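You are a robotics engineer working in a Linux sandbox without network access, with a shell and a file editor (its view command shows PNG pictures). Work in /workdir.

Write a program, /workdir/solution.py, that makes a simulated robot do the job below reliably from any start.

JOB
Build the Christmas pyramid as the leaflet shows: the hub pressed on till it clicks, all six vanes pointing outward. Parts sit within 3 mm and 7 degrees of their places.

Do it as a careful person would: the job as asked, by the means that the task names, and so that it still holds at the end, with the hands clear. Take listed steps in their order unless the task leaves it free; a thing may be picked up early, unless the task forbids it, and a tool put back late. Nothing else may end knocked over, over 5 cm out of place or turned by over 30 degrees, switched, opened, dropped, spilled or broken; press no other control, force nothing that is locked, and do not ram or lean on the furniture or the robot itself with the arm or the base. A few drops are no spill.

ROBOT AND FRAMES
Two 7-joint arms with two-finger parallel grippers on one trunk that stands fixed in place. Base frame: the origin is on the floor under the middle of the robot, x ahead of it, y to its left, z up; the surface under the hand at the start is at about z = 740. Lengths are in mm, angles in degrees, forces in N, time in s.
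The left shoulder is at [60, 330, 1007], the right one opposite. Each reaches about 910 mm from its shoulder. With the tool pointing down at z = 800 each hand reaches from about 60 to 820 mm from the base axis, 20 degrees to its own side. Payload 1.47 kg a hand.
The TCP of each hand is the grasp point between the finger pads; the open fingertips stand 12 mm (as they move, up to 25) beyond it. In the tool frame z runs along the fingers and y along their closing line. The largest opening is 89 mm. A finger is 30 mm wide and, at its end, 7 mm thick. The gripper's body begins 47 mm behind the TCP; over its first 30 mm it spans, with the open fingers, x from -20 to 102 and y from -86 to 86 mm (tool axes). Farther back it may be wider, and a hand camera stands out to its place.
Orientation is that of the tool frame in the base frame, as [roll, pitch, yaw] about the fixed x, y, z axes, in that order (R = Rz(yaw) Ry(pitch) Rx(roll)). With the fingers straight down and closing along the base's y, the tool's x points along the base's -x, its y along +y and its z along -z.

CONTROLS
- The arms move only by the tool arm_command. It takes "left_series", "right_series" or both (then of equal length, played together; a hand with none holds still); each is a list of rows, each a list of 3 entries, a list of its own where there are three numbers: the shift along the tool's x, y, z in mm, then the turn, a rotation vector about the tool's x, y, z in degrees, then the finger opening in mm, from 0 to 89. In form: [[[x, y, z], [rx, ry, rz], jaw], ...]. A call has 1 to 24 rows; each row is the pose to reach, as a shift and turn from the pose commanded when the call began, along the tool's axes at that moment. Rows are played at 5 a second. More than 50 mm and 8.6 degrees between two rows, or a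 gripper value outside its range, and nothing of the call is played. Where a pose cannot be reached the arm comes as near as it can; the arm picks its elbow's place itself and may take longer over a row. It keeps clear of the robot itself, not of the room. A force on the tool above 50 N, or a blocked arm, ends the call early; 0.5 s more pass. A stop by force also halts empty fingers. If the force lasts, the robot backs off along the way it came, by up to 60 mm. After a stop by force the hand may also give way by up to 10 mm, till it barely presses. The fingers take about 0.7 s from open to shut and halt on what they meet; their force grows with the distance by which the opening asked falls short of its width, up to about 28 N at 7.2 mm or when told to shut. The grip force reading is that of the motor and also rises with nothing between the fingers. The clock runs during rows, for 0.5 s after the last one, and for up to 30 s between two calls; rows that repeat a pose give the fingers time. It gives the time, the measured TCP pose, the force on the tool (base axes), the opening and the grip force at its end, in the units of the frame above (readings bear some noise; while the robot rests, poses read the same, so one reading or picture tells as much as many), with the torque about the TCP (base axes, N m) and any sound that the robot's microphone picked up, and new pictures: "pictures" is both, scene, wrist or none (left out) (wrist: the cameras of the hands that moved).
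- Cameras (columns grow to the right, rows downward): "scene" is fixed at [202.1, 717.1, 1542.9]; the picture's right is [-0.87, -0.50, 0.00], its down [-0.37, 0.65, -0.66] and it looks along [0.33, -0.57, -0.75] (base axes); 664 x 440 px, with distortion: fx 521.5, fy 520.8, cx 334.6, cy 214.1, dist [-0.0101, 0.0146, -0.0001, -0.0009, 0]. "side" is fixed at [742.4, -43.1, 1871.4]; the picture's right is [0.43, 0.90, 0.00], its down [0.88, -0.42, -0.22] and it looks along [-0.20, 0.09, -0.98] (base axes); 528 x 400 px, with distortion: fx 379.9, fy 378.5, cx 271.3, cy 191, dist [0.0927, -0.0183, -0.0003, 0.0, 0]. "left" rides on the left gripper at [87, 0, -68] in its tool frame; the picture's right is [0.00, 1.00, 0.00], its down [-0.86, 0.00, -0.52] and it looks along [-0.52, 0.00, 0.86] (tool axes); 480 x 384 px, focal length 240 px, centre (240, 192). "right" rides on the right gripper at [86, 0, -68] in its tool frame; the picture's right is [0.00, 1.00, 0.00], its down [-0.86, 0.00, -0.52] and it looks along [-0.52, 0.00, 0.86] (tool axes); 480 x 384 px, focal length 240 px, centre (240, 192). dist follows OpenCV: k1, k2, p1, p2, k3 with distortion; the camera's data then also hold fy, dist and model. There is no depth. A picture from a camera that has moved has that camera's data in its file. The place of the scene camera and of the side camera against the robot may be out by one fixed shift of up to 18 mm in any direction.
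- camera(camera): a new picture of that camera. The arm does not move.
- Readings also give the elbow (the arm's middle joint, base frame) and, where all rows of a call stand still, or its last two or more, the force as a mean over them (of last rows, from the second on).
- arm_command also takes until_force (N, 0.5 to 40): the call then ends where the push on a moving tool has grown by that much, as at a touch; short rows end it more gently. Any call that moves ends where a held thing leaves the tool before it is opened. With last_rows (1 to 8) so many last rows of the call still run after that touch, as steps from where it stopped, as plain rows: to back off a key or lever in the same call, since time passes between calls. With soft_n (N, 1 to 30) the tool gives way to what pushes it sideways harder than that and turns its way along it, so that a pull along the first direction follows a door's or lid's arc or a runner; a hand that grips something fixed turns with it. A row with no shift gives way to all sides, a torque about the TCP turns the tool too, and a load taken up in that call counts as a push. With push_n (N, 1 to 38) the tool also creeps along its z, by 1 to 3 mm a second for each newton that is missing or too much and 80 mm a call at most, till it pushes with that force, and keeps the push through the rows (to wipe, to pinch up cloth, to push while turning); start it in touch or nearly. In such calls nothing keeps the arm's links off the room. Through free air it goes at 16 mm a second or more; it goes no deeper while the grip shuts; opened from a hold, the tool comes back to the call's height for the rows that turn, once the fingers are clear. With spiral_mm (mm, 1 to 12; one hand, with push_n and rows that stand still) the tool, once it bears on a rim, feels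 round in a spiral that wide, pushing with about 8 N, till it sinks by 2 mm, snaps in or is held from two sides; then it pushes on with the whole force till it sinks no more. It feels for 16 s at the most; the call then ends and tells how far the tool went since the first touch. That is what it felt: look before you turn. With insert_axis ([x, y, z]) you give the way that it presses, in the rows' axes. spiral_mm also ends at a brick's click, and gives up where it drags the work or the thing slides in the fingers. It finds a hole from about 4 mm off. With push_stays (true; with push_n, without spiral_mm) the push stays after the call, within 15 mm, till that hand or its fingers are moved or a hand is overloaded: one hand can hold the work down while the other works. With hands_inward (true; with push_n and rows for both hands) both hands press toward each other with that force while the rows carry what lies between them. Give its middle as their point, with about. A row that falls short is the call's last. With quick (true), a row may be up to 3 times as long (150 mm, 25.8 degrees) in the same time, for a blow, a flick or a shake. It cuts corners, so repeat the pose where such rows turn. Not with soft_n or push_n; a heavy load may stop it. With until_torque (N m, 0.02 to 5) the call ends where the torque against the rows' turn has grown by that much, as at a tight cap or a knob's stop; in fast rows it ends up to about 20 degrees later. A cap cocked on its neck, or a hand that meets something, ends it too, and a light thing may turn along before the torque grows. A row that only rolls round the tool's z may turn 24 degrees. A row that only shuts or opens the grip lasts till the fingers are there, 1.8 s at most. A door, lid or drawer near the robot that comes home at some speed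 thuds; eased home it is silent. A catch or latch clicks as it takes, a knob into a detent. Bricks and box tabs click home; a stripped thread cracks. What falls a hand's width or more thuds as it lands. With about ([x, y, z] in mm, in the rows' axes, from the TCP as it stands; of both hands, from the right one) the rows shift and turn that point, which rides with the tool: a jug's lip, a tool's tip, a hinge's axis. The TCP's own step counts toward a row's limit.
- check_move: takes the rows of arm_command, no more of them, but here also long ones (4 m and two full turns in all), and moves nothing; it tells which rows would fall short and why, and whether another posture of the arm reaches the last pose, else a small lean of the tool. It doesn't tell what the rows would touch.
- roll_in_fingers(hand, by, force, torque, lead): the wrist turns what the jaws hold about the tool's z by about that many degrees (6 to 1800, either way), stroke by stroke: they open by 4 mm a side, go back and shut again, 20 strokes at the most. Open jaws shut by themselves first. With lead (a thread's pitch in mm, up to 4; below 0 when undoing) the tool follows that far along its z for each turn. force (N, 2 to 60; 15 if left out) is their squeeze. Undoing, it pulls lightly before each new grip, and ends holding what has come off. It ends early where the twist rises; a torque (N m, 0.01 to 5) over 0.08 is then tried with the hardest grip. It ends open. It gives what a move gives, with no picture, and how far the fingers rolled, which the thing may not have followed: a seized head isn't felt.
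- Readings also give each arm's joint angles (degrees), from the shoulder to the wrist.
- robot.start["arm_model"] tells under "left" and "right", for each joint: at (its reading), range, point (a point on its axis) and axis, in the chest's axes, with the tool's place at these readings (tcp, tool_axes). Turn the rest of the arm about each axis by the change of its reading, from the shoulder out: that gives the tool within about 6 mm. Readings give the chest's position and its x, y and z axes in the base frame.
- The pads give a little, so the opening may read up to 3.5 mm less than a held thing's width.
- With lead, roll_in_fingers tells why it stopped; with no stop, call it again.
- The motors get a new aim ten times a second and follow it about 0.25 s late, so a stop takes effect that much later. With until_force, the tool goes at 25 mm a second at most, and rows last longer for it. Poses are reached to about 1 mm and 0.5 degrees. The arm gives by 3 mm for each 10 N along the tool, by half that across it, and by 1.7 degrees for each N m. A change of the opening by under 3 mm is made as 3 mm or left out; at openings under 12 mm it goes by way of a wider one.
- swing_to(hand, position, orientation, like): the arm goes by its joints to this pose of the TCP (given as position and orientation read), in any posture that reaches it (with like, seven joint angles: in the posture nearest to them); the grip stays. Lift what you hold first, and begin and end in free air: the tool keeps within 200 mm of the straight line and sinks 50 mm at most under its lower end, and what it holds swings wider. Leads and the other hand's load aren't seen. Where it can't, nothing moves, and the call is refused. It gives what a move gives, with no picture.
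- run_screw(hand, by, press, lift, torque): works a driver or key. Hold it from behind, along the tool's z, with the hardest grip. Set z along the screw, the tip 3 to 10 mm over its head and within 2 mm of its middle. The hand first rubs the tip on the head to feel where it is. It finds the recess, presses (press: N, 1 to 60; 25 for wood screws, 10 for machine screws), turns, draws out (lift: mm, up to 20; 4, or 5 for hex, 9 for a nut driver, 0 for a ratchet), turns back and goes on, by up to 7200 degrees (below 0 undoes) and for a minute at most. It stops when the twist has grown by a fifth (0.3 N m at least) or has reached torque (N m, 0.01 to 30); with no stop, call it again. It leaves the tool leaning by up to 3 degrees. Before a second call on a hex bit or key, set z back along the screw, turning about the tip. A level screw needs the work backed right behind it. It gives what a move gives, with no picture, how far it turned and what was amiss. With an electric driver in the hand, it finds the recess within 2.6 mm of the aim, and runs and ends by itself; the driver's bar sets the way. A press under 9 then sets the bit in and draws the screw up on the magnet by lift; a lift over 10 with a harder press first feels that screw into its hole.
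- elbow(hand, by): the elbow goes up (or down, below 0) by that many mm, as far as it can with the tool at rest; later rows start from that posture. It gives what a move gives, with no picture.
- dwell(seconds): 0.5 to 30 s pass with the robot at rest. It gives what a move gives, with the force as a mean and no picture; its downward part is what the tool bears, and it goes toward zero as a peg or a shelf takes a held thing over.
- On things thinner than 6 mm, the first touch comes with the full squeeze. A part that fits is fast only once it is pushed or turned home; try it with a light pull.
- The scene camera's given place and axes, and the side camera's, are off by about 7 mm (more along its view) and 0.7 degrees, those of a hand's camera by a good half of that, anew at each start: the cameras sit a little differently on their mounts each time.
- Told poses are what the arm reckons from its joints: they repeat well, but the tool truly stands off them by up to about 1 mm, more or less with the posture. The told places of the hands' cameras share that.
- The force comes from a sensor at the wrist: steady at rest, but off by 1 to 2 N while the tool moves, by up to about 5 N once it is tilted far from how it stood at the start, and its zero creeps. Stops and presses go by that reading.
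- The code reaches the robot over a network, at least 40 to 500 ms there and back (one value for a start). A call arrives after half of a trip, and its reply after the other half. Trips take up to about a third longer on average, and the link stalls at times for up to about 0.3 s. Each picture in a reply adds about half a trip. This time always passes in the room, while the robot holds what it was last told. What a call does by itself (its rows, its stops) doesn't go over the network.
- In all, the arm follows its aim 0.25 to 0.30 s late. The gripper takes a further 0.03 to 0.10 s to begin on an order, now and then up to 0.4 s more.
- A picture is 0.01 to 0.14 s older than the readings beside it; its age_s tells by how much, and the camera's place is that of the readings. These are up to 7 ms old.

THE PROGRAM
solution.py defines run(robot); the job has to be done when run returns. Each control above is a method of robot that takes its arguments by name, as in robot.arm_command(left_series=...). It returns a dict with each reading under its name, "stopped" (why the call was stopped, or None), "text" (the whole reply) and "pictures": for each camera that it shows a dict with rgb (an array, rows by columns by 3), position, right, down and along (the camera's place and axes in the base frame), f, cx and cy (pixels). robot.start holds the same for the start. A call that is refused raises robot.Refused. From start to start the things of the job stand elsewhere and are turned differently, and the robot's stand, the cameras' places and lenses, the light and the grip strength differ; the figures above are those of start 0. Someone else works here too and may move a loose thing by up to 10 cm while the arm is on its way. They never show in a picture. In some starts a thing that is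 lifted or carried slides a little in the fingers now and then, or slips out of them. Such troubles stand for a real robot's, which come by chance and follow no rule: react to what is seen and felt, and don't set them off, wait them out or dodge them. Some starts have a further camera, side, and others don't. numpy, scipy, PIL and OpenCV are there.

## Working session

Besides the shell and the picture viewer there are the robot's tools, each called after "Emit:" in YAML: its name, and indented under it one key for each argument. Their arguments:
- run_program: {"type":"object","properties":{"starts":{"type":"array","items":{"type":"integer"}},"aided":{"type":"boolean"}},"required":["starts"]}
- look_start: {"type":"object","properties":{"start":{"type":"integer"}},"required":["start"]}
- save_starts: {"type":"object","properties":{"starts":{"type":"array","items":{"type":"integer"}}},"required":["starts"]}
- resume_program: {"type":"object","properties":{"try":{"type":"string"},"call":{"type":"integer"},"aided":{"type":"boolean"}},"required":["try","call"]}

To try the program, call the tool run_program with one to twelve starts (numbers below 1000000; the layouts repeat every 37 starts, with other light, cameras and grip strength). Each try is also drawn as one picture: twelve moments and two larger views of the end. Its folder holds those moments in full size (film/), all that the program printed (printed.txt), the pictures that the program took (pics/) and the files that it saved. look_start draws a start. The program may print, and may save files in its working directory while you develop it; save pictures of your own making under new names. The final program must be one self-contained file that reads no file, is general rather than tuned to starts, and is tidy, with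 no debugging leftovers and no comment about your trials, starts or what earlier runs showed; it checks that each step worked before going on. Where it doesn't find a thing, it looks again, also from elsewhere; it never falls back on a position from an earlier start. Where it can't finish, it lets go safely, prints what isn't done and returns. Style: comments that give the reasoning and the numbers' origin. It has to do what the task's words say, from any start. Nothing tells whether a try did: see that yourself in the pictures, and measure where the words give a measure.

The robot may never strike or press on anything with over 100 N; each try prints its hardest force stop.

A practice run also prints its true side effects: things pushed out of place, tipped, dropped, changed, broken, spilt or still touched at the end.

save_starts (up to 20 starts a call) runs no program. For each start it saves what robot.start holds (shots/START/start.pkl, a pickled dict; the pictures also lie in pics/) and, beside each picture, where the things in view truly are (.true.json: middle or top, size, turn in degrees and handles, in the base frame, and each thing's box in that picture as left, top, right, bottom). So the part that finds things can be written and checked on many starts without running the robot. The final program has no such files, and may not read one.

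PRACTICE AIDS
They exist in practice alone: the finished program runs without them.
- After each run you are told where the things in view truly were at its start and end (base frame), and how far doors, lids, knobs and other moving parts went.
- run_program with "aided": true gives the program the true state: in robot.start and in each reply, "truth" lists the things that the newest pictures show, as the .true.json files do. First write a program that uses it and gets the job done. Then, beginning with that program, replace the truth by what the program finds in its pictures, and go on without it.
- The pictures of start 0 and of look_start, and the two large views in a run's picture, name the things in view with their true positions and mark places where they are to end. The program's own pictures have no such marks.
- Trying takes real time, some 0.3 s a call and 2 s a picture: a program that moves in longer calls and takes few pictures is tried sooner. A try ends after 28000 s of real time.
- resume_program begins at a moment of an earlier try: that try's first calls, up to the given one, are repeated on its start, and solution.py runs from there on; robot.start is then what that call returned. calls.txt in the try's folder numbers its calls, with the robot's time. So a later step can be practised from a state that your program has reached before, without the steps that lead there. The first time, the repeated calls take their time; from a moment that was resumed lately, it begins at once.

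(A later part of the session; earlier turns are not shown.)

```bash
cd /workdir; ls; wc -l src/*.py; cat mk.sh; ls runs | tail -30
```

```text
__pycache__
_all.py
cal.py
cal2.py
calib.pkl
calib2.pkl
calib3.pkl
data.py
dev.py
fake.py
fing.py
kin0.py
lib0.py
mk.sh
mont.py
pics
rec.py
rect.py
redo.py
rp.py
runs
shots
solution.py
src
start0
t1.py
t2.py
t3.py
t4.py
t5.py
tr.py
tune.py
v
worlds
x_meet.py
x_orbit.py
x_survey.py
    19 src/p0_head.py
   201 src/p1_geometry.py
   122 src/p2_models.py
   288 src/p3_vision.py
   245 src/p3b_search.py
   213 src/p4_arm.py
   240 src/p5_motion.py
   202 src/p6_stock.py
   380 src/p7_plan.py
   323 src/p8_skills.py
  2233 total
#!/bin/bash
# usage: mk.sh [extra.py ...]  -> solution.py with the recorder
cd /workdir; cat src/p*.py "$@" rec.py > solution.py; python -m py_compile solution.py
006_start37
006_start38
006_start39
006_start40
006_start41
006_start42
006_start43
006_start44
006_start45
006_start47
006_start48
006_start49
007_start50
007_start51
007_start52
007_start53
007_start54
007_start55
007_start56
007_start57
007_start58
007_start59
007_start60
007_start62
008_start0
009_start0
009_start2
009_start22
010_start2
010_start22
```

```bash
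cd /workdir; cat src/p0_head.py src/p1_geometry.py src/p2_models.py
```

```text
"""Builds the Christmas pyramid in the leaflet's order with two arms.

Every part has a small model of convex pieces. The same models serve to find the parts in the
hand cameras' pictures, to measure their poses by their edges, and to keep the arms clear of them.
A part is measured, gripped, measured again in the fingers together with the hole that it goes
into (the free hand looks from the side), lowered by feel, and then checked where it sits.

Lengths are in mm, angles in degrees, forces in N. A pose is a 4 x 4 matrix.
"""
import heapq
import itertools
from functools import cached_property, lru_cache

import cv2
import numpy as np
from scipy import ndimage
from scipy.spatial import ConvexHull, cKDTree
from scipy.spatial.transform import Rotation


# ---------------------------------------------------------------------------------------------
# Poses
# ---------------------------------------------------------------------------------------------

X, Y, Z = np.eye(3)
TABLE = 740.0  # height of the table top, from the task


def unit(v):
    v = np.asarray(v, float)
    return v / np.maximum(np.linalg.norm(v, axis=-1, keepdims=True), 1e-12)


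def norm(v):
    return np.linalg.norm(v, axis=-1)


def heading(degrees):
    return np.array([np.cos(np.radians(degrees)), np.sin(np.radians(degrees)), 0.0])


def azimuth(v):
    return np.degrees(np.arctan2(v[1], v[0]))


def pose(place=(0, 0, 0), axes=None):
    out = np.eye(4)
    out[:3, 3] = place
    if axes is not None:
        out[:3, :3] = axes
    return out


def turn(vector, about=(0, 0, 0)):
    """The pose that turns by a rotation vector (degrees) about a point."""
    axes = cv2.Rodrigues(np.radians(np.asarray(vector, float)))[0]
    return pose(about - axes @ about, axes)


def turn_onto(a, b, about=(0, 0, 0)):
    """The least turn that brings direction a onto direction b."""
    cross = np.cross(unit(a), unit(b))
    return turn(unit(cross) * np.degrees(np.arctan2(norm(cross), unit(a) @ unit(b))), about)


def frame(place, y, z):
    """The pose with the given z axis, and its y axis as near to the given one as can be."""
    z = unit(z)
    x = unit(np.cross(y, z))
    return pose(place, np.c_[x, np.cross(z, x), z])


def inv(p):
    return pose(-p[:3, :3].T @ p[:3, 3], p[:3, :3].T)


def apply(p, points):
    return np.asarray(points, float) @ p[:3, :3].T + p[:3, 3]


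def rotvec(axes):
    return np.degrees(Rotation.from_matrix(axes[..., :3, :3]).as_rotvec())


def angle(a, b):
    return np.degrees(np.arccos(np.clip(unit(a) @ unit(b), -1, 1)))


def apart(a, b):
    """Distance and angle between two poses."""
    return norm(a[:3, 3] - b[:3, 3]), norm(rotvec(a[:3, :3].T @ b[:3, :3]))


def between(a, b, share):
    out = a @ turn(share * rotvec(a[:3, :3].T @ b[:3, :3]))
    out[:3, 3] = a[:3, 3] + share * (b[:3, 3] - a[:3, 3])
    return out


# ---------------------------------------------------------------------------------------------
# Shapes
# ---------------------------------------------------------------------------------------------

WOOD, BROWN, RED, GREEN, WHITE, BRASS, BLACK, STEEL, CLOTH, HOLE = range(10)


class Shape:
    """Convex pieces, each given as (corners, colour), and the outlines of holes in flat faces."""

    def __init__(self, pieces, holes=()):
        self.corners = [np.asarray(corners, float) for corners, _ in pieces]
        self.colours = np.array([colour for _, colour in pieces])
        self.points = np.vstack(self.corners)
        self.bounds = np.array([self.points.min(0), self.points.max(0)])
        self.middle = self.bounds.mean(0)
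        self.radius = norm(self.points - self.middle).max()
        self.hulls = [ConvexHull(corners) for corners in self.corners]
        planes, edges, self.first_plane = [], [], []
        for k, hull in enumerate(self.hulls):
            faces, face_of = np.unique(hull.equations.round(5), axis=0, return_inverse=True)
            first = sum(map(len, planes))
            self.first_plane.append(first)
            planes.append(faces)
            face_of = face_of.ravel()
            one, corner = np.nonzero(face_of[:, None] < face_of[hull.neighbors])
            ends = [hull.points[hull.simplices[one, (corner + i) % 3]] for i in (1, 2)]
            edges.append((*ends, first + face_of[one], first + face_of[hull.neighbors[one, corner]],
                          np.full(len(one), k)))
        self.planes = np.vstack(planes)
        self.edge_a, self.edge_b, self.face_a, self.face_b, self.piece = map(np.concatenate, zip(*edges))
        self.centres = np.array([corners.mean(0) for corners in self.corners])
        self.holes = list(holes)

    @cached_property
    def skin(self):
        """Points on the surface, close enough that no finger fits between them."""
        spacing = 6.0 if self.radius > 120 else 2.5
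        found = [self.points]
        for hull in self.hulls:
            for a, b, c in hull.points[hull.simplices]:
                n = int(max(norm(b - a), norm(c - a), norm(c - b)) / spacing * 1.5) + 1
                u, v = np.nonzero(np.tri(n + 1, dtype=bool)[::-1])
                found.append(a + np.outer(u / n, b - a) + np.outer(v / n, c - a))
        found = np.vstack(found)
        return found[np.unique(np.round(found / spacing), axis=0, return_index=True)[1]]

    def gaps(self, points):
        """Distance of each point from each piece: below 0 inside, never too large outside."""
        heights = self.planes[:, :3] @ points.T + self.planes[:, 3:]
        return np.transpose([piece.max(0) for piece in np.split(heights, self.first_plane[1:])])

    def near(self, at, columns, reach, mirrored=False):
        """Those of the points (given as columns) within reach of the shape's box at a pose, in its frame."""
        local = at[:3, :3].T @ columns - (at[:3, 3] @ at[:3, :3])[:, None]
        if mirrored:
            local[1] = np.abs(local[1])
        keep = True
        for row, low, high in zip(local, *self.bounds):
            keep = keep & (row > low - reach) & (row < high + reach)
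        return local[:, keep].T, keep

    def entries(self, eye, points):
        """Where each ray enters each piece (0 at the eye, 1 at its point); infinite if it misses."""
        rate = (points - eye) @ self.planes[:, :3].T
        rate[np.abs(rate) < 1e-9] = 1e-9
        at = -(self.planes[:, :3] @ eye + self.planes[:, 3]) / rate
        enter = np.maximum.reduceat(np.where(rate < 0, at, -np.inf), self.first_plane, 1)
        leave = np.minimum.reduceat(np.where(rate > 0, at, np.inf), self.first_plane, 1)
        return np.where((enter < leave) & (leave > 0), enter, np.inf)


def ring(radius, z, centre=(0, 0), sides=16):
    turns = np.linspace(0, 2 * np.pi, sides, endpoint=False)
    return np.c_[centre[0] + radius * np.cos(turns), centre[1] + radius * np.sin(turns), np.full(sides, z)]


def lathe(*profile, centre=(0, 0)):
    """Corners of a turned piece from its (radius, height) profile."""
    sides = 40 if max(r for r, _ in profile) > 15 else 20
    return np.vstack([ring(r, z, centre, sides) for r, z in profile])


def box(xs, ys, zs):
    return np.array(list(itertools.product(xs, ys, zs)), float)


def slab(half_x, half_y, rounding, zs):
    """Corners of a plate with rounded corners."""
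    arc = ring(rounding, 0, sides=20)
    arc = turn(9 * Z)[:3, :3].dot(arc.T).T / np.cos(np.radians(9))
    outline = arc + np.sign(arc) * [half_x - rounding, half_y - rounding, 0]
    return np.vstack([outline + z * Z for z in zs])


def slot(place, yaw, half_x, half_y):
    corners = np.array([[1, 1, 0], [-1, 1, 0], [-1, -1, 0], [1, -1, 0]]) * [half_x, half_y, 0]
    return apply(pose(place) @ turn(yaw * Z), corners)



class Thing:
    """A thing on the table, where it is believed to be, and the views that showed it there."""

    def __init__(self, kind, at, views=()):
        self.kind, self.shape, self.at = kind, SHAPES[kind], at
        self.views = list(views)
        self.seat = None  # set once it is built in
        self.close = False  # whether it has been measured from close by

    @property
    def middle(self):
        return apply(self.at, self.shape.middle)

    @property
    def tilt(self):
        return angle(self.at[:3, 2], Z)

    def pieces(self):
        return [apply(self.at, corners) for corners in self.shape.corners]

# The kit, as measured in close-ups of the hand cameras. Each part's origin is the middle of its
# lowest face, and its z points up as it sits in the finished pyramid.
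BASE_TOP, POST_X = 24.0, 74.0
CUPS = [(x * 64.2, y * 64.2) for x in (1, -1) for y in (1, -1)]
PLATTER_TOP, FIR_CIRCLE = 35.0, 33.0
HUB_TOP, SLOT_CIRCLE = 23.8, 23.6
BOARD_TOP = 20.0
BLADE = pose((0, 0, 28.0)) @ turn(35 * X)  # the blade's plane, in the vane


def blade_corners():
    edge = [(4.0, 6.0)] + [(70 + 8 * np.sin(a), 8.9 + 8 * np.cos(a)) for a in np.radians([-9, 15, 40, 65, 90])]
    return apply(BLADE, [(x, side * y, z) for x, y in edge for side in (1, -1) for z in (1.2, -1.2)])


SHAPES = {
    'base': Shape([(slab(95, 90, 12, (1.8, BASE_TOP)), BROWN)]
                  + [(lathe((16.8, BASE_TOP), (16.8, BASE_TOP + 2.8), centre=c), BRASS) for c in CUPS]
                  + [(lathe((9.8, BASE_TOP), (9.8, 40), centre=c), BRASS) for c in CUPS],
                  [ring(r, BASE_TOP, (x, 0)) for x, r in ((0, 3.2), (POST_X, 6.3), (-POST_X, 6.3))]),
    'spindle': Shape([(lathe((2, 0), (3, 1), (3, 22)), STEEL),
                      (lathe((49, 22), (49, PLATTER_TOP)), WHITE),
                      (lathe((6.5, PLATTER_TOP), (5, 45)), WOOD),
                      (lathe((5, 45), (5, 82)), WOOD),
                      (lathe((5, 82), (7.9, 90), (7.9, 117), (4.2, 123)), WOOD),
                      (lathe((3, 123), (3, 185), (2, 186)), STEEL)],
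                     [ring(4.3, PLATTER_TOP, FIR_CIRCLE * heading(a)) for a in (0, 120, 240)]),
    'fir': Shape([(lathe((3, 0), (4.2, 1.3), (4.2, 10)), WOOD),
                  (lathe((11.4, 10), (11.4, 18), (7, 26)), GREEN),
                  (lathe((10.3, 26), (10.3, 34), (6.2, 42)), GREEN),
                  (lathe((8, 42), (0.8, 60)), GREEN)]),
    'post': Shape([(lathe((4.6, 0), (5.9, 1.5), (5.9, 16)), WOOD),
                   (lathe((10.5, 16), (10.5, 32), (7.5, 37)), WOOD),
                   (lathe((7.5, 37), (8.5, 44), (8.5, 112), (7.5, 119)), WOOD),
                   (lathe((7.5, 119), (10.5, 124), (10.5, 140)), WOOD),
                   (lathe((4.2, 140), (4.2, 152.5), (3, 154)), WOOD)]),
    'bar': Shape([(slab(90, 14, 7.8, (0, 16)), RED)],
                 [ring(r, z, (x, 0))[::way] for x, r in ((0, 3.7), (POST_X, 4.7), (-POST_X, 4.7))
                  for z, way in ((16, 1), (0, -1))]),
    'candle': Shape([(lathe((5.8, 0), (6.9, 1.2), (6.9, 62), (2, 68)), RED)]),
    'hub': Shape([(lathe((31.9, 0), (31.9, HUB_TOP)), WOOD),
                  (lathe((7.3, HUB_TOP), (7.3, 39.7), (2.3, 45.5)), RED)],
                 [slot(SLOT_CIRCLE * heading(a) + HUB_TOP * Z, a, 4.6, 3.1) for a in range(0, 360, 60)]),
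    'vane': Shape([(np.vstack([box((-4.4, 4.4), (-2.9, 2.9), (1.5, 48)), box((-3.6, 3.6), (-2.1, 2.1), (0,))]), WOOD),
                   (blade_corners(), WOOD)]),
    'light board': Shape([(box((-140, 140), (-90, 90), (0, BOARD_TOP)), WOOD)]),
    'dark board': Shape([(box((-135, 135), (-100, 100), (0, BOARD_TOP)), BROWN)]),
    # An A3 sheet that leans back by 30 degrees, and the foot behind it.
    'leaflet': Shape([(np.vstack([box((0, 5), (-210, 210), (0, 7)), box((148, 153), (-210, 210), (265,))]), WHITE),
                      (box((0, 190), (-210, 210), (0, 3)), WHITE)]),
}
# Where the light board holds the posts, and the dark board the vanes, with the depths of those holes.
POST_HOLES, POST_HOLE_DEPTH = [(5, 0), (5, -60)], 15.0
SLABS = ('base', 'light board', 'dark board', 'leaflet')


# The gripper, from the task's figures and from pictures that the hands took of their fingers.
def fingertip(opening):
    """How far the fingertips stand beyond the TCP: each finger swings on links 54 mm long."""
    return -29.3 + np.sqrt(54.4 ** 2 - (opening / 2 - 9.1) ** 2)


def finger_pieces(opening):
    """One finger's rubber pad, the plate under the pad, and the bracket behind that."""
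    tip, y = fingertip(opening), opening * 0.5014 + 0.05
    return [apply(pose((0, y, tip - short - half_z)) @ turn(-90 * X), slab(half_x, half_z, rounding, ys))
            for half_x, half_z, rounding, short, ys in ((14.6, 18.5, 2.4, 1.4, (0, 2)),
                                                        (16.2, 19.0, 4.5, 0.0, (2, 6.85)),
                                                        (8.1, 16.0, 4.0, 9.5, (6, 13.8)))]


def both_sides(pieces):
    return [corners * [1, side, 1] for side in (1, -1) for corners in pieces]


@lru_cache(maxsize=None)
def pads(opening):
    return Shape([(corners, BLACK) for corners in both_sides(finger_pieces(opening))])


def link_pieces(opening):
    """One finger's knuckle with its inner link, and the two legs of its outer link."""
    tip, y = fingertip(opening), opening / 2
    knuckle = box((-14.5, 14.5), (y + 2, y + 19), (tip - 53, tip - 38))
    elbow = box((-7.5, 7.5), (y + 28, min(y + 53, 62 + 0.55 * y)), (tip - 80, tip - 63))
    return [np.vstack([knuckle, box((-14.5, 14.5), (13, 27), (-75,))]),
            np.vstack([knuckle * [0.52, 1, 1], elbow]),
            np.vstack([elbow, box((-7.5, 7.5), (35,), (-100, -80))])]


@lru_cache(maxsize=None)
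def links(opening):
    return Shape([(corners, BLACK) for corners in both_sides(link_pieces(opening))])


# The gripper's housing and flange, the box on its back, the camera's strut, and the camera.
HOUSING = Shape([(np.vstack([box((-20, 20), (-46, 46), (-45,)), box((-28, 28), (-51, 51), (-90,)),
                             box((-38, 38), (-42, 42), (-150, -190))]), WHITE),
                 (box((-58, -25), (-15, 15), (-121, -80)), BLACK),
                 (np.vstack([box((35,), (-6, 6), (-127, -113)), box((86,), (-6, 6), (-95, -82))]), BLACK),
                 (apply(pose((93, 0, -81)) @ turn(-31 * Y), box((-15, 15), (-15, 15), (-15, 15))), BLACK)])




@lru_cache(maxsize=None)
def half_hand(opening):
    """The housing and one finger: the gripper is alike on both sides of its middle plane."""
    return Shape([(corners, BLACK) for corners in (*finger_pieces(opening), *link_pieces(opening), *HOUSING.corners)])


@lru_cache(maxsize=None)
def hand_corners(opening):
    """The gripper's corners, and how much farther than the fingertips each is to keep off."""
    corners = np.unique(np.vstack(both_sides([half_hand(opening).points])), axis=0)
    return corners, 4 * ramp(fingertip(opening) - corners[:, 2], 25, 60)


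@lru_cache(maxsize=None)
def ball(radius):
    return Shape([(np.vstack([ring(radius * np.cos(a), radius * np.sin(a), sides=8) for a in (-1.2, -0.4, 0.4, 1.2)]), WHITE)])
```

```bash
cd /workdir; cat src/p3_vision.py
```

```text
# ---------------------------------------------------------------------------------------------
# Pictures
# ---------------------------------------------------------------------------------------------

def ramp(value, zero, one):
    return np.clip((value - zero) / (one - zero), 0, 1)


def sample(image, uv, border=cv2.BORDER_REPLICATE):
    """The image between its pixels. A pixel's middle is at its index plus a half."""
    flat = (uv.reshape(-1, uv.shape[-2], 2) - 0.5).astype(np.float32)
    out = cv2.remap(image, flat, None, cv2.INTER_LINEAR, borderMode=border)
    return out.reshape(uv.shape[:-1] + image.shape[2:])


class View:
    """One picture, its camera's pose, and the grippers that may hide things in it."""

    def __init__(self, picture, tool, mount, screens, cloth):
        self.rgb = cv2.GaussianBlur(picture['rgb'].astype(np.float32), (0, 0), 0.6)
        self.size = np.array(self.rgb.shape[1::-1])
        self.f, self.centre = picture['f'], np.array([picture['cx'], picture['cy']])
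        self.tool, self.mount, self.screens, self.cloth = tool, mount, screens, cloth
        self.maps = {}

    @property
    def camera(self):
        return self.tool @ self.mount.at

    @property
    def eye(self):
        return self.camera[:3, 3]

    def project(self, points):
        camera = self.camera
        local = (points - camera[:3, 3]) @ camera[:3, :3]
        depth = np.maximum(local[..., 2], 5.0)
        return local[..., :2] / depth[..., None] * self.f + self.centre, depth

    def rays(self, uv):
        flat = (np.asarray(uv, float) - self.centre) / self.f
        return np.concatenate([flat, np.ones_like(flat[..., :1])], -1) @ self.camera[:3, :3].T

    def at_height(self, uv, z):
        rays = self.rays(uv)
        return self.eye + rays * (z - self.eye[2]) / np.minimum(rays[..., 2:], -1e-3)

    def shows(self, uv, border=4):
        return ((uv > border) & (uv < self.size - border)).all(-1)

    def may_show(self, shape, at):
        """Whether any of the ball round a shape lies within the picture's half diagonal of 52 degrees."""
        local = apply(inv(self.camera) @ at, shape.middle)
        return angle(local, Z) < 52 + np.degrees(np.arcsin(min(shape.radius / norm(local), 1)))

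    def colour(self, which):
        if which not in self.maps:
            self.maps[which] = colour_map(self.rgb, self.cloth, which)
        return self.maps[which]

    def mask(self, pieces, grow=0):
        """Which pixels the convex pieces cover, each given by its corners in the base frame."""
        covered = np.zeros(self.size[::-1], np.uint8)
        for corners in pieces:
            uv, depth = self.project(corners)
            if depth.max() > 10:
                cv2.fillConvexPoly(covered, cv2.convexHull((uv * 4 - 2).astype(np.int32)), 1, shift=2)
        return cv2.dilate(covered, np.ones((2 * grow + 1,) * 2, np.uint8)) > 0

    @cached_property
    def screened(self):
        """Which pixels the robot hides. The gripper's own housing fills the last 22 rows."""
        out = self.mask([apply(at, corners) for shape, at in self.screens for corners in shape.corners], 3)
        out[-22:] = True
        return out


def hidden(eye, points, screens):
    """Which of the points lie behind one of the (shape, pose) screens."""
    out = np.zeros(len(points), bool)
    if not len(points):
        return out
    rays = points - eye
    for shape, at in screens:
        to_middle = apply(at, shape.middle) - eye
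        along = np.clip(rays @ to_middle / (rays ** 2).sum(1), 0, 1)
        near = ~out & (norm(rays * along[:, None] - to_middle) < shape.radius)
        if near.any():
            back = inv(at)
            out[near] = (shape.entries(apply(back, eye), apply(back, points[near])) < 1).any(1)
    return out


def outline(view, shape, at, screens, spacing):
    """Samples of the shape's visible outline and hole rims, about `spacing` pixels apart.

    Gives their places on the shape, their outward normals in the picture, the colour inside of
    each, and the share of a full step that each stands for.
    """
    eye = apply(inv(at), view.eye)
    front = shape.planes[:, :3] @ eye + shape.planes[:, 3] > 0
    rim = front[shape.face_a] != front[shape.face_b]
    a, b, piece = shape.edge_a[rim], shape.edge_b[rim], shape.piece[rim]
    inner, colour = shape.centres[piece], shape.colours[piece]
    for hole in shape.holes:
        middle = hole.mean(0)
        if unit(np.cross(hole[0] - middle, hole[1] - middle)) @ unit(eye - middle) > 0.25:
            a, b = np.vstack([a, hole]), np.vstack([b, np.roll(hole, 1, 0)])
            inner = np.vstack([inner, np.tile(middle, (len(hole), 1))])
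            colour = np.r_[colour, np.full(len(hole), HOLE)]
            piece = np.r_[piece, np.full(len(hole), -1)]
    # A hole's rim is short but sharp, and it is what the parts go into, so it gets more samples.
    steps = norm(view.project(apply(at, a))[0] - view.project(apply(at, b))[0]) / spacing
    steps = np.minimum(steps * np.where(colour == HOLE, 2.5, 1), 200)
    count = np.ceil(steps).astype(int)
    edge = np.repeat(np.arange(len(a)), count)
    share = (np.arange(len(edge)) - np.repeat(np.cumsum(count) - count, count) + 0.5) / count[edge]
    points = a[edge] + share[:, None] * (b - a)[edge]
    outward = unit(np.cross(a - eye, b - eye))
    outward = (outward * np.sign(((a - inner) * outward).sum(1))[:, None])[edge]
    colour, piece, weight = colour[edge], piece[edge], steps[edge] / count[edge]
    uv, depth = view.project(apply(at, points))
    pixel = outward * (depth / view.f)[:, None]
    # No edge shows where a piece is hidden by another, or passes before one of its own colour.
    entries = shape.entries(eye, points + 0.7 * pixel)
    entries[piece[:, None] == np.arange(entries.shape[1])] = np.inf
    alike = shape.colours == colour[:, None]
    seen = view.shows(uv) & (depth > 20) & ~((entries < 0.995) | (alike & np.isfinite(entries))).any(1)
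    for side in (3, -2):
        seen[seen] = ~hidden(view.eye, apply(at, (points + side * pixel)[seen]), screens)
    normal = unit(outward @ at[:3, :3].T @ view.camera[:3, :2])
    return points[seen], normal[seen], colour[seen], weight[seen]


def find_edges(view, uv, normal, colour, reach):
    """Looks along each normal for steps of colour that fit the part; gives the best three."""
    offsets = np.arange(-reach - 2, reach + 2.01, 0.5)
    line = uv[:, None] + offsets[:, None] * normal[:, None]
    across = (normal[:, ::-1] * [1, -1])[:, None] * np.where(colour == HOLE, 0.5, 1.0)[:, None, None]
    rgb = sum(sample(view.rgb, line + side * across) for side in (-1, 0, 1)) / 3
    step = rgb[:, 2:] - rgb[:, :-2]
    size = norm(step)[:, 2:-2]
    level = norm(rgb)[:, 4:-4] + 40
    match = np.zeros(line.shape[:2])
    for which in np.unique(colour):
        if which not in (HOLE, STEEL):
            match[colour == which] = sample(view.colour(which), line[colour == which]) / 255
    inside, outside = match[:, :-8], match[:, 8:]
    fits = (0.1 + 0.9 * inside) * (1 - 0.6 * outside)
    brighter = step.sum(2)[:, 3:-3] > 0
    fits[colour == HOLE] = brighter[colour == HOLE]
    fits[colour == BLACK] *= brighter[colour == BLACK]
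    fits[colour == STEEL] = 0.6
    before, here, after = size[:, :-2], size[:, 1:-1], size[:, 2:]
    contrast = here / level
    worth = fits * ramp(contrast, 0.015, 0.07) * (1 + contrast) * ((here >= before) & (here > after))
    peak = offsets[4:-4] + 0.25 * (before - after) / np.minimum(before - 2 * here + after, -1e-6)
    best = np.argsort(-worth, 1)[:, :3]
    return np.take_along_axis(peak, best, 1), np.take_along_axis(worth, best, 1)


class Body:
    """A shape whose pose is to be measured, with how far off its guessed pose may be.

    `doubt` is along and about the axes of `joint` (mm, degrees), a pose in the body's own frame.
    """

    def __init__(self, shape, at, doubt, joint=None):
        self.shape, self.at = shape, at.copy()
        self.joint = pose(shape.middle) if joint is None else joint
        self.guess, self.doubt = at.copy(), np.asarray(doubt, float)
        self.support, self.length = 0.0, 0.0

    def strayed(self):
        move = inv(self.guess @ self.joint) @ self.at @ self.joint
        return np.r_[move[:3, 3], rotvec(move)]

    def nudge(self, step):
        self.at = self.at @ self.joint @ pose(step[:3]) @ turn(step[3:]) @ inv(self.joint)

    def rates(self, points, directions):
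        """How far points move along directions (both in the body's frame) for each unit of a nudge."""
        directions = directions @ self.joint[:3, :3]
        return np.c_[directions, np.radians(np.cross(apply(inv(self.joint), points), directions))]

    def shape_in(self, view):
        return self.shape

    def unsure(self, point):
        """The largest standard error of a point of the body."""
        lever = self.rates(np.tile(point, (3, 1)), np.eye(3))
        return np.sqrt(np.linalg.eigvalsh(lever @ self.covariance @ lever.T)[-1])


def fit(views, bodies, screens=(), reaches=(8, 5, 3, 2), slack=0.05, spacing=4.0, mounts=()):
    """Moves the bodies till their outlines lie on the edges in the views.

    Each round looks for edges within a shorter reach (pixels) and solves a robust least squares
    problem. Every view after the first may shift by about `slack` mm, since two arms, or two
    postures of one, do not reckon quite alike. Leaves in each body the share of its outline that
    lies on edges (support), that outline's length in pixels, and its pose's covariance.
    `mounts` are bodies that stand for the hand cameras, if their places are to be measured too.
    """
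    free = [*bodies, *mounts]
    first_shift = 6 * len(free)
    doubt = np.concatenate([body.doubt for body in free] + [np.repeat(np.r_[0.01, np.broadcast_to(slack, len(views))[1:]], 3)])
    shifts = np.zeros((len(views), 3))
    for reach in reaches:
        found = []
        for (v, view), (k, body) in itertools.product(enumerate(views), enumerate(bodies)):
            moved = pose(shifts[v])
            at = moved @ body.at
            if not body.shape_in(view) or not view.may_show(body.shape, at):
                continue
            others = [(other.shape, moved @ other.at) for other in bodies if other is not body and other.shape_in(view)]
            points, normal, colour, weight = outline(view, body.shape_in(view), at, [*view.screens, *screens, *others], spacing)
            if not len(points):
                continue
            uv, depth = view.project(apply(at, points))
            # Pixels along the normal for each mm that the point moves, in the camera's axes.
            pull = np.c_[normal * view.f, -(normal * (uv - view.centre)).sum(1)] / depth[:, None]
            row = np.zeros((len(points), len(doubt)))
            row[:, 6 * k:6 * k + 6] = body.rates(points, pull @ view.camera[:3, :3].T @ at[:3, :3])
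            row[:, first_shift + 3 * v:first_shift + 3 * v + 3] = pull @ view.camera[:3, :3].T
            if view.mount in mounts:
                m = 6 * free.index(view.mount)
                row[:, m:m + 6] = -view.mount.rates(apply(inv(view.camera) @ at, points), pull)
            found.append((row, *find_edges(view, uv, normal, colour, reach), weight, np.full(len(points), k)))
        if not found:
            for body in bodies:
                body.support, body.length, body.covariance = 0.0, 0.0, np.diag(body.doubt ** 2)
            return bodies
        row, place, worth, weight, owner = map(np.concatenate, zip(*found))
        strayed = np.concatenate([body.strayed() for body in free] + [shifts.ravel()])
        step, every = np.zeros(len(doubt)), np.arange(len(row))
        for width in reach * np.array([0.8, 0.55, 0.4, 0.3, 0.25]):
            miss = place - (row @ step)[:, None]
            trust = worth / (1 + (miss / width) ** 2) ** 2
            best = trust.argmax(1)
            # Neighbouring samples err alike, so each counts as if it were good to 0.7 px only.
            weighted = row.T * (weight * np.minimum(trust[every, best], 1) / 0.7 ** 2)
            information = weighted @ row + np.diag(doubt ** -2.0)
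            step = np.linalg.solve(information, weighted @ place[every, best] - strayed / doubt ** 2)
        for k, body in enumerate(free):
            body.nudge(step[6 * k:6 * k + 6])
        shifts += step[first_shift:].reshape(-1, 3)
    on_edge = (ramp(worth, 0.08, 0.3) * ramp(np.abs(place - (row @ step)[:, None]), 1.4, 0.7)).max(1)
    covariance = np.linalg.inv(information)
    for k, body in enumerate(free):
        mine = weight * (owner == k)
        body.length = mine.sum() * spacing
        body.support = (mine * on_edge).sum() / max(mine.sum(), 1e-6)
        body.covariance = covariance[6 * k:6 * k + 6, 6 * k:6 * k + 6]
    return bodies


def cloth_colour(rgb):
    """The colour of the green table in a picture, or None where too little of it shows."""
    r, g, b = np.moveaxis(rgb[::3, ::3].astype(float) + 1, 2, 0)
    green = (g > 1.12 * r) & (g < 1.9 * r) & (g > 1.02 * b) & (g > 70)
    if green.mean() < 0.03:
        return None
    lit = green & (g >= np.percentile(g[green], 40))
    return np.array([np.median(channel[lit]) for channel in (r, g, b)])


def colour_map(rgb, cloth, which):
    """How well each pixel fits one of the kit's colours, from 0 to 255.

    Colours are taken as logarithmic ratios to the table's, which removes a camera's cast and gain.
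    The bounds lie halfway between the ranges that the kit's colours take in light and in shade.
    """
    r, light, b = np.moveaxis(np.log((rgb + 6) / (cloth + 6).astype(np.float32)), 2, 0)
    red, blue = r - light, b - light
    darkwood = ramp(blue + 1.15 * red, .40, .47)
    factors = {
        WOOD: lambda: (ramp(red, .14, .24), 1 - darkwood, ramp(blue, .04, -.01), ramp(blue, -.44, -.34), ramp(light, -.85, -.6)),
        BROWN: lambda: (ramp(red, .3, .42), ramp(red + .8 * blue, .72, .62), ramp(blue, -.42, -.32),
                        np.maximum(darkwood, ramp(light, -.6, -.8))),
        RED: lambda: (ramp(red + .8 * blue, .6, .8),),
        GREEN: lambda: (ramp(red, -.12, -.28),),
        WHITE: lambda: (ramp(red, .12, .18), ramp(red, .42, .35), ramp(blue, -.02, .03), ramp(blue, .23, .18), ramp(light, -.6, -.3)),
        BRASS: lambda: (ramp(blue, -.26, -.42), ramp(red, .1, .2)),
        BLACK: lambda: (ramp(light, -.7, -1.0), ramp(red, .0, .12)),
        CLOTH: lambda: (ramp(np.abs(red), .14, .07), ramp(np.abs(blue), .14, .07)),
    }
    return (255 * np.prod(factors[which](), 0)).astype(np.uint8)
```

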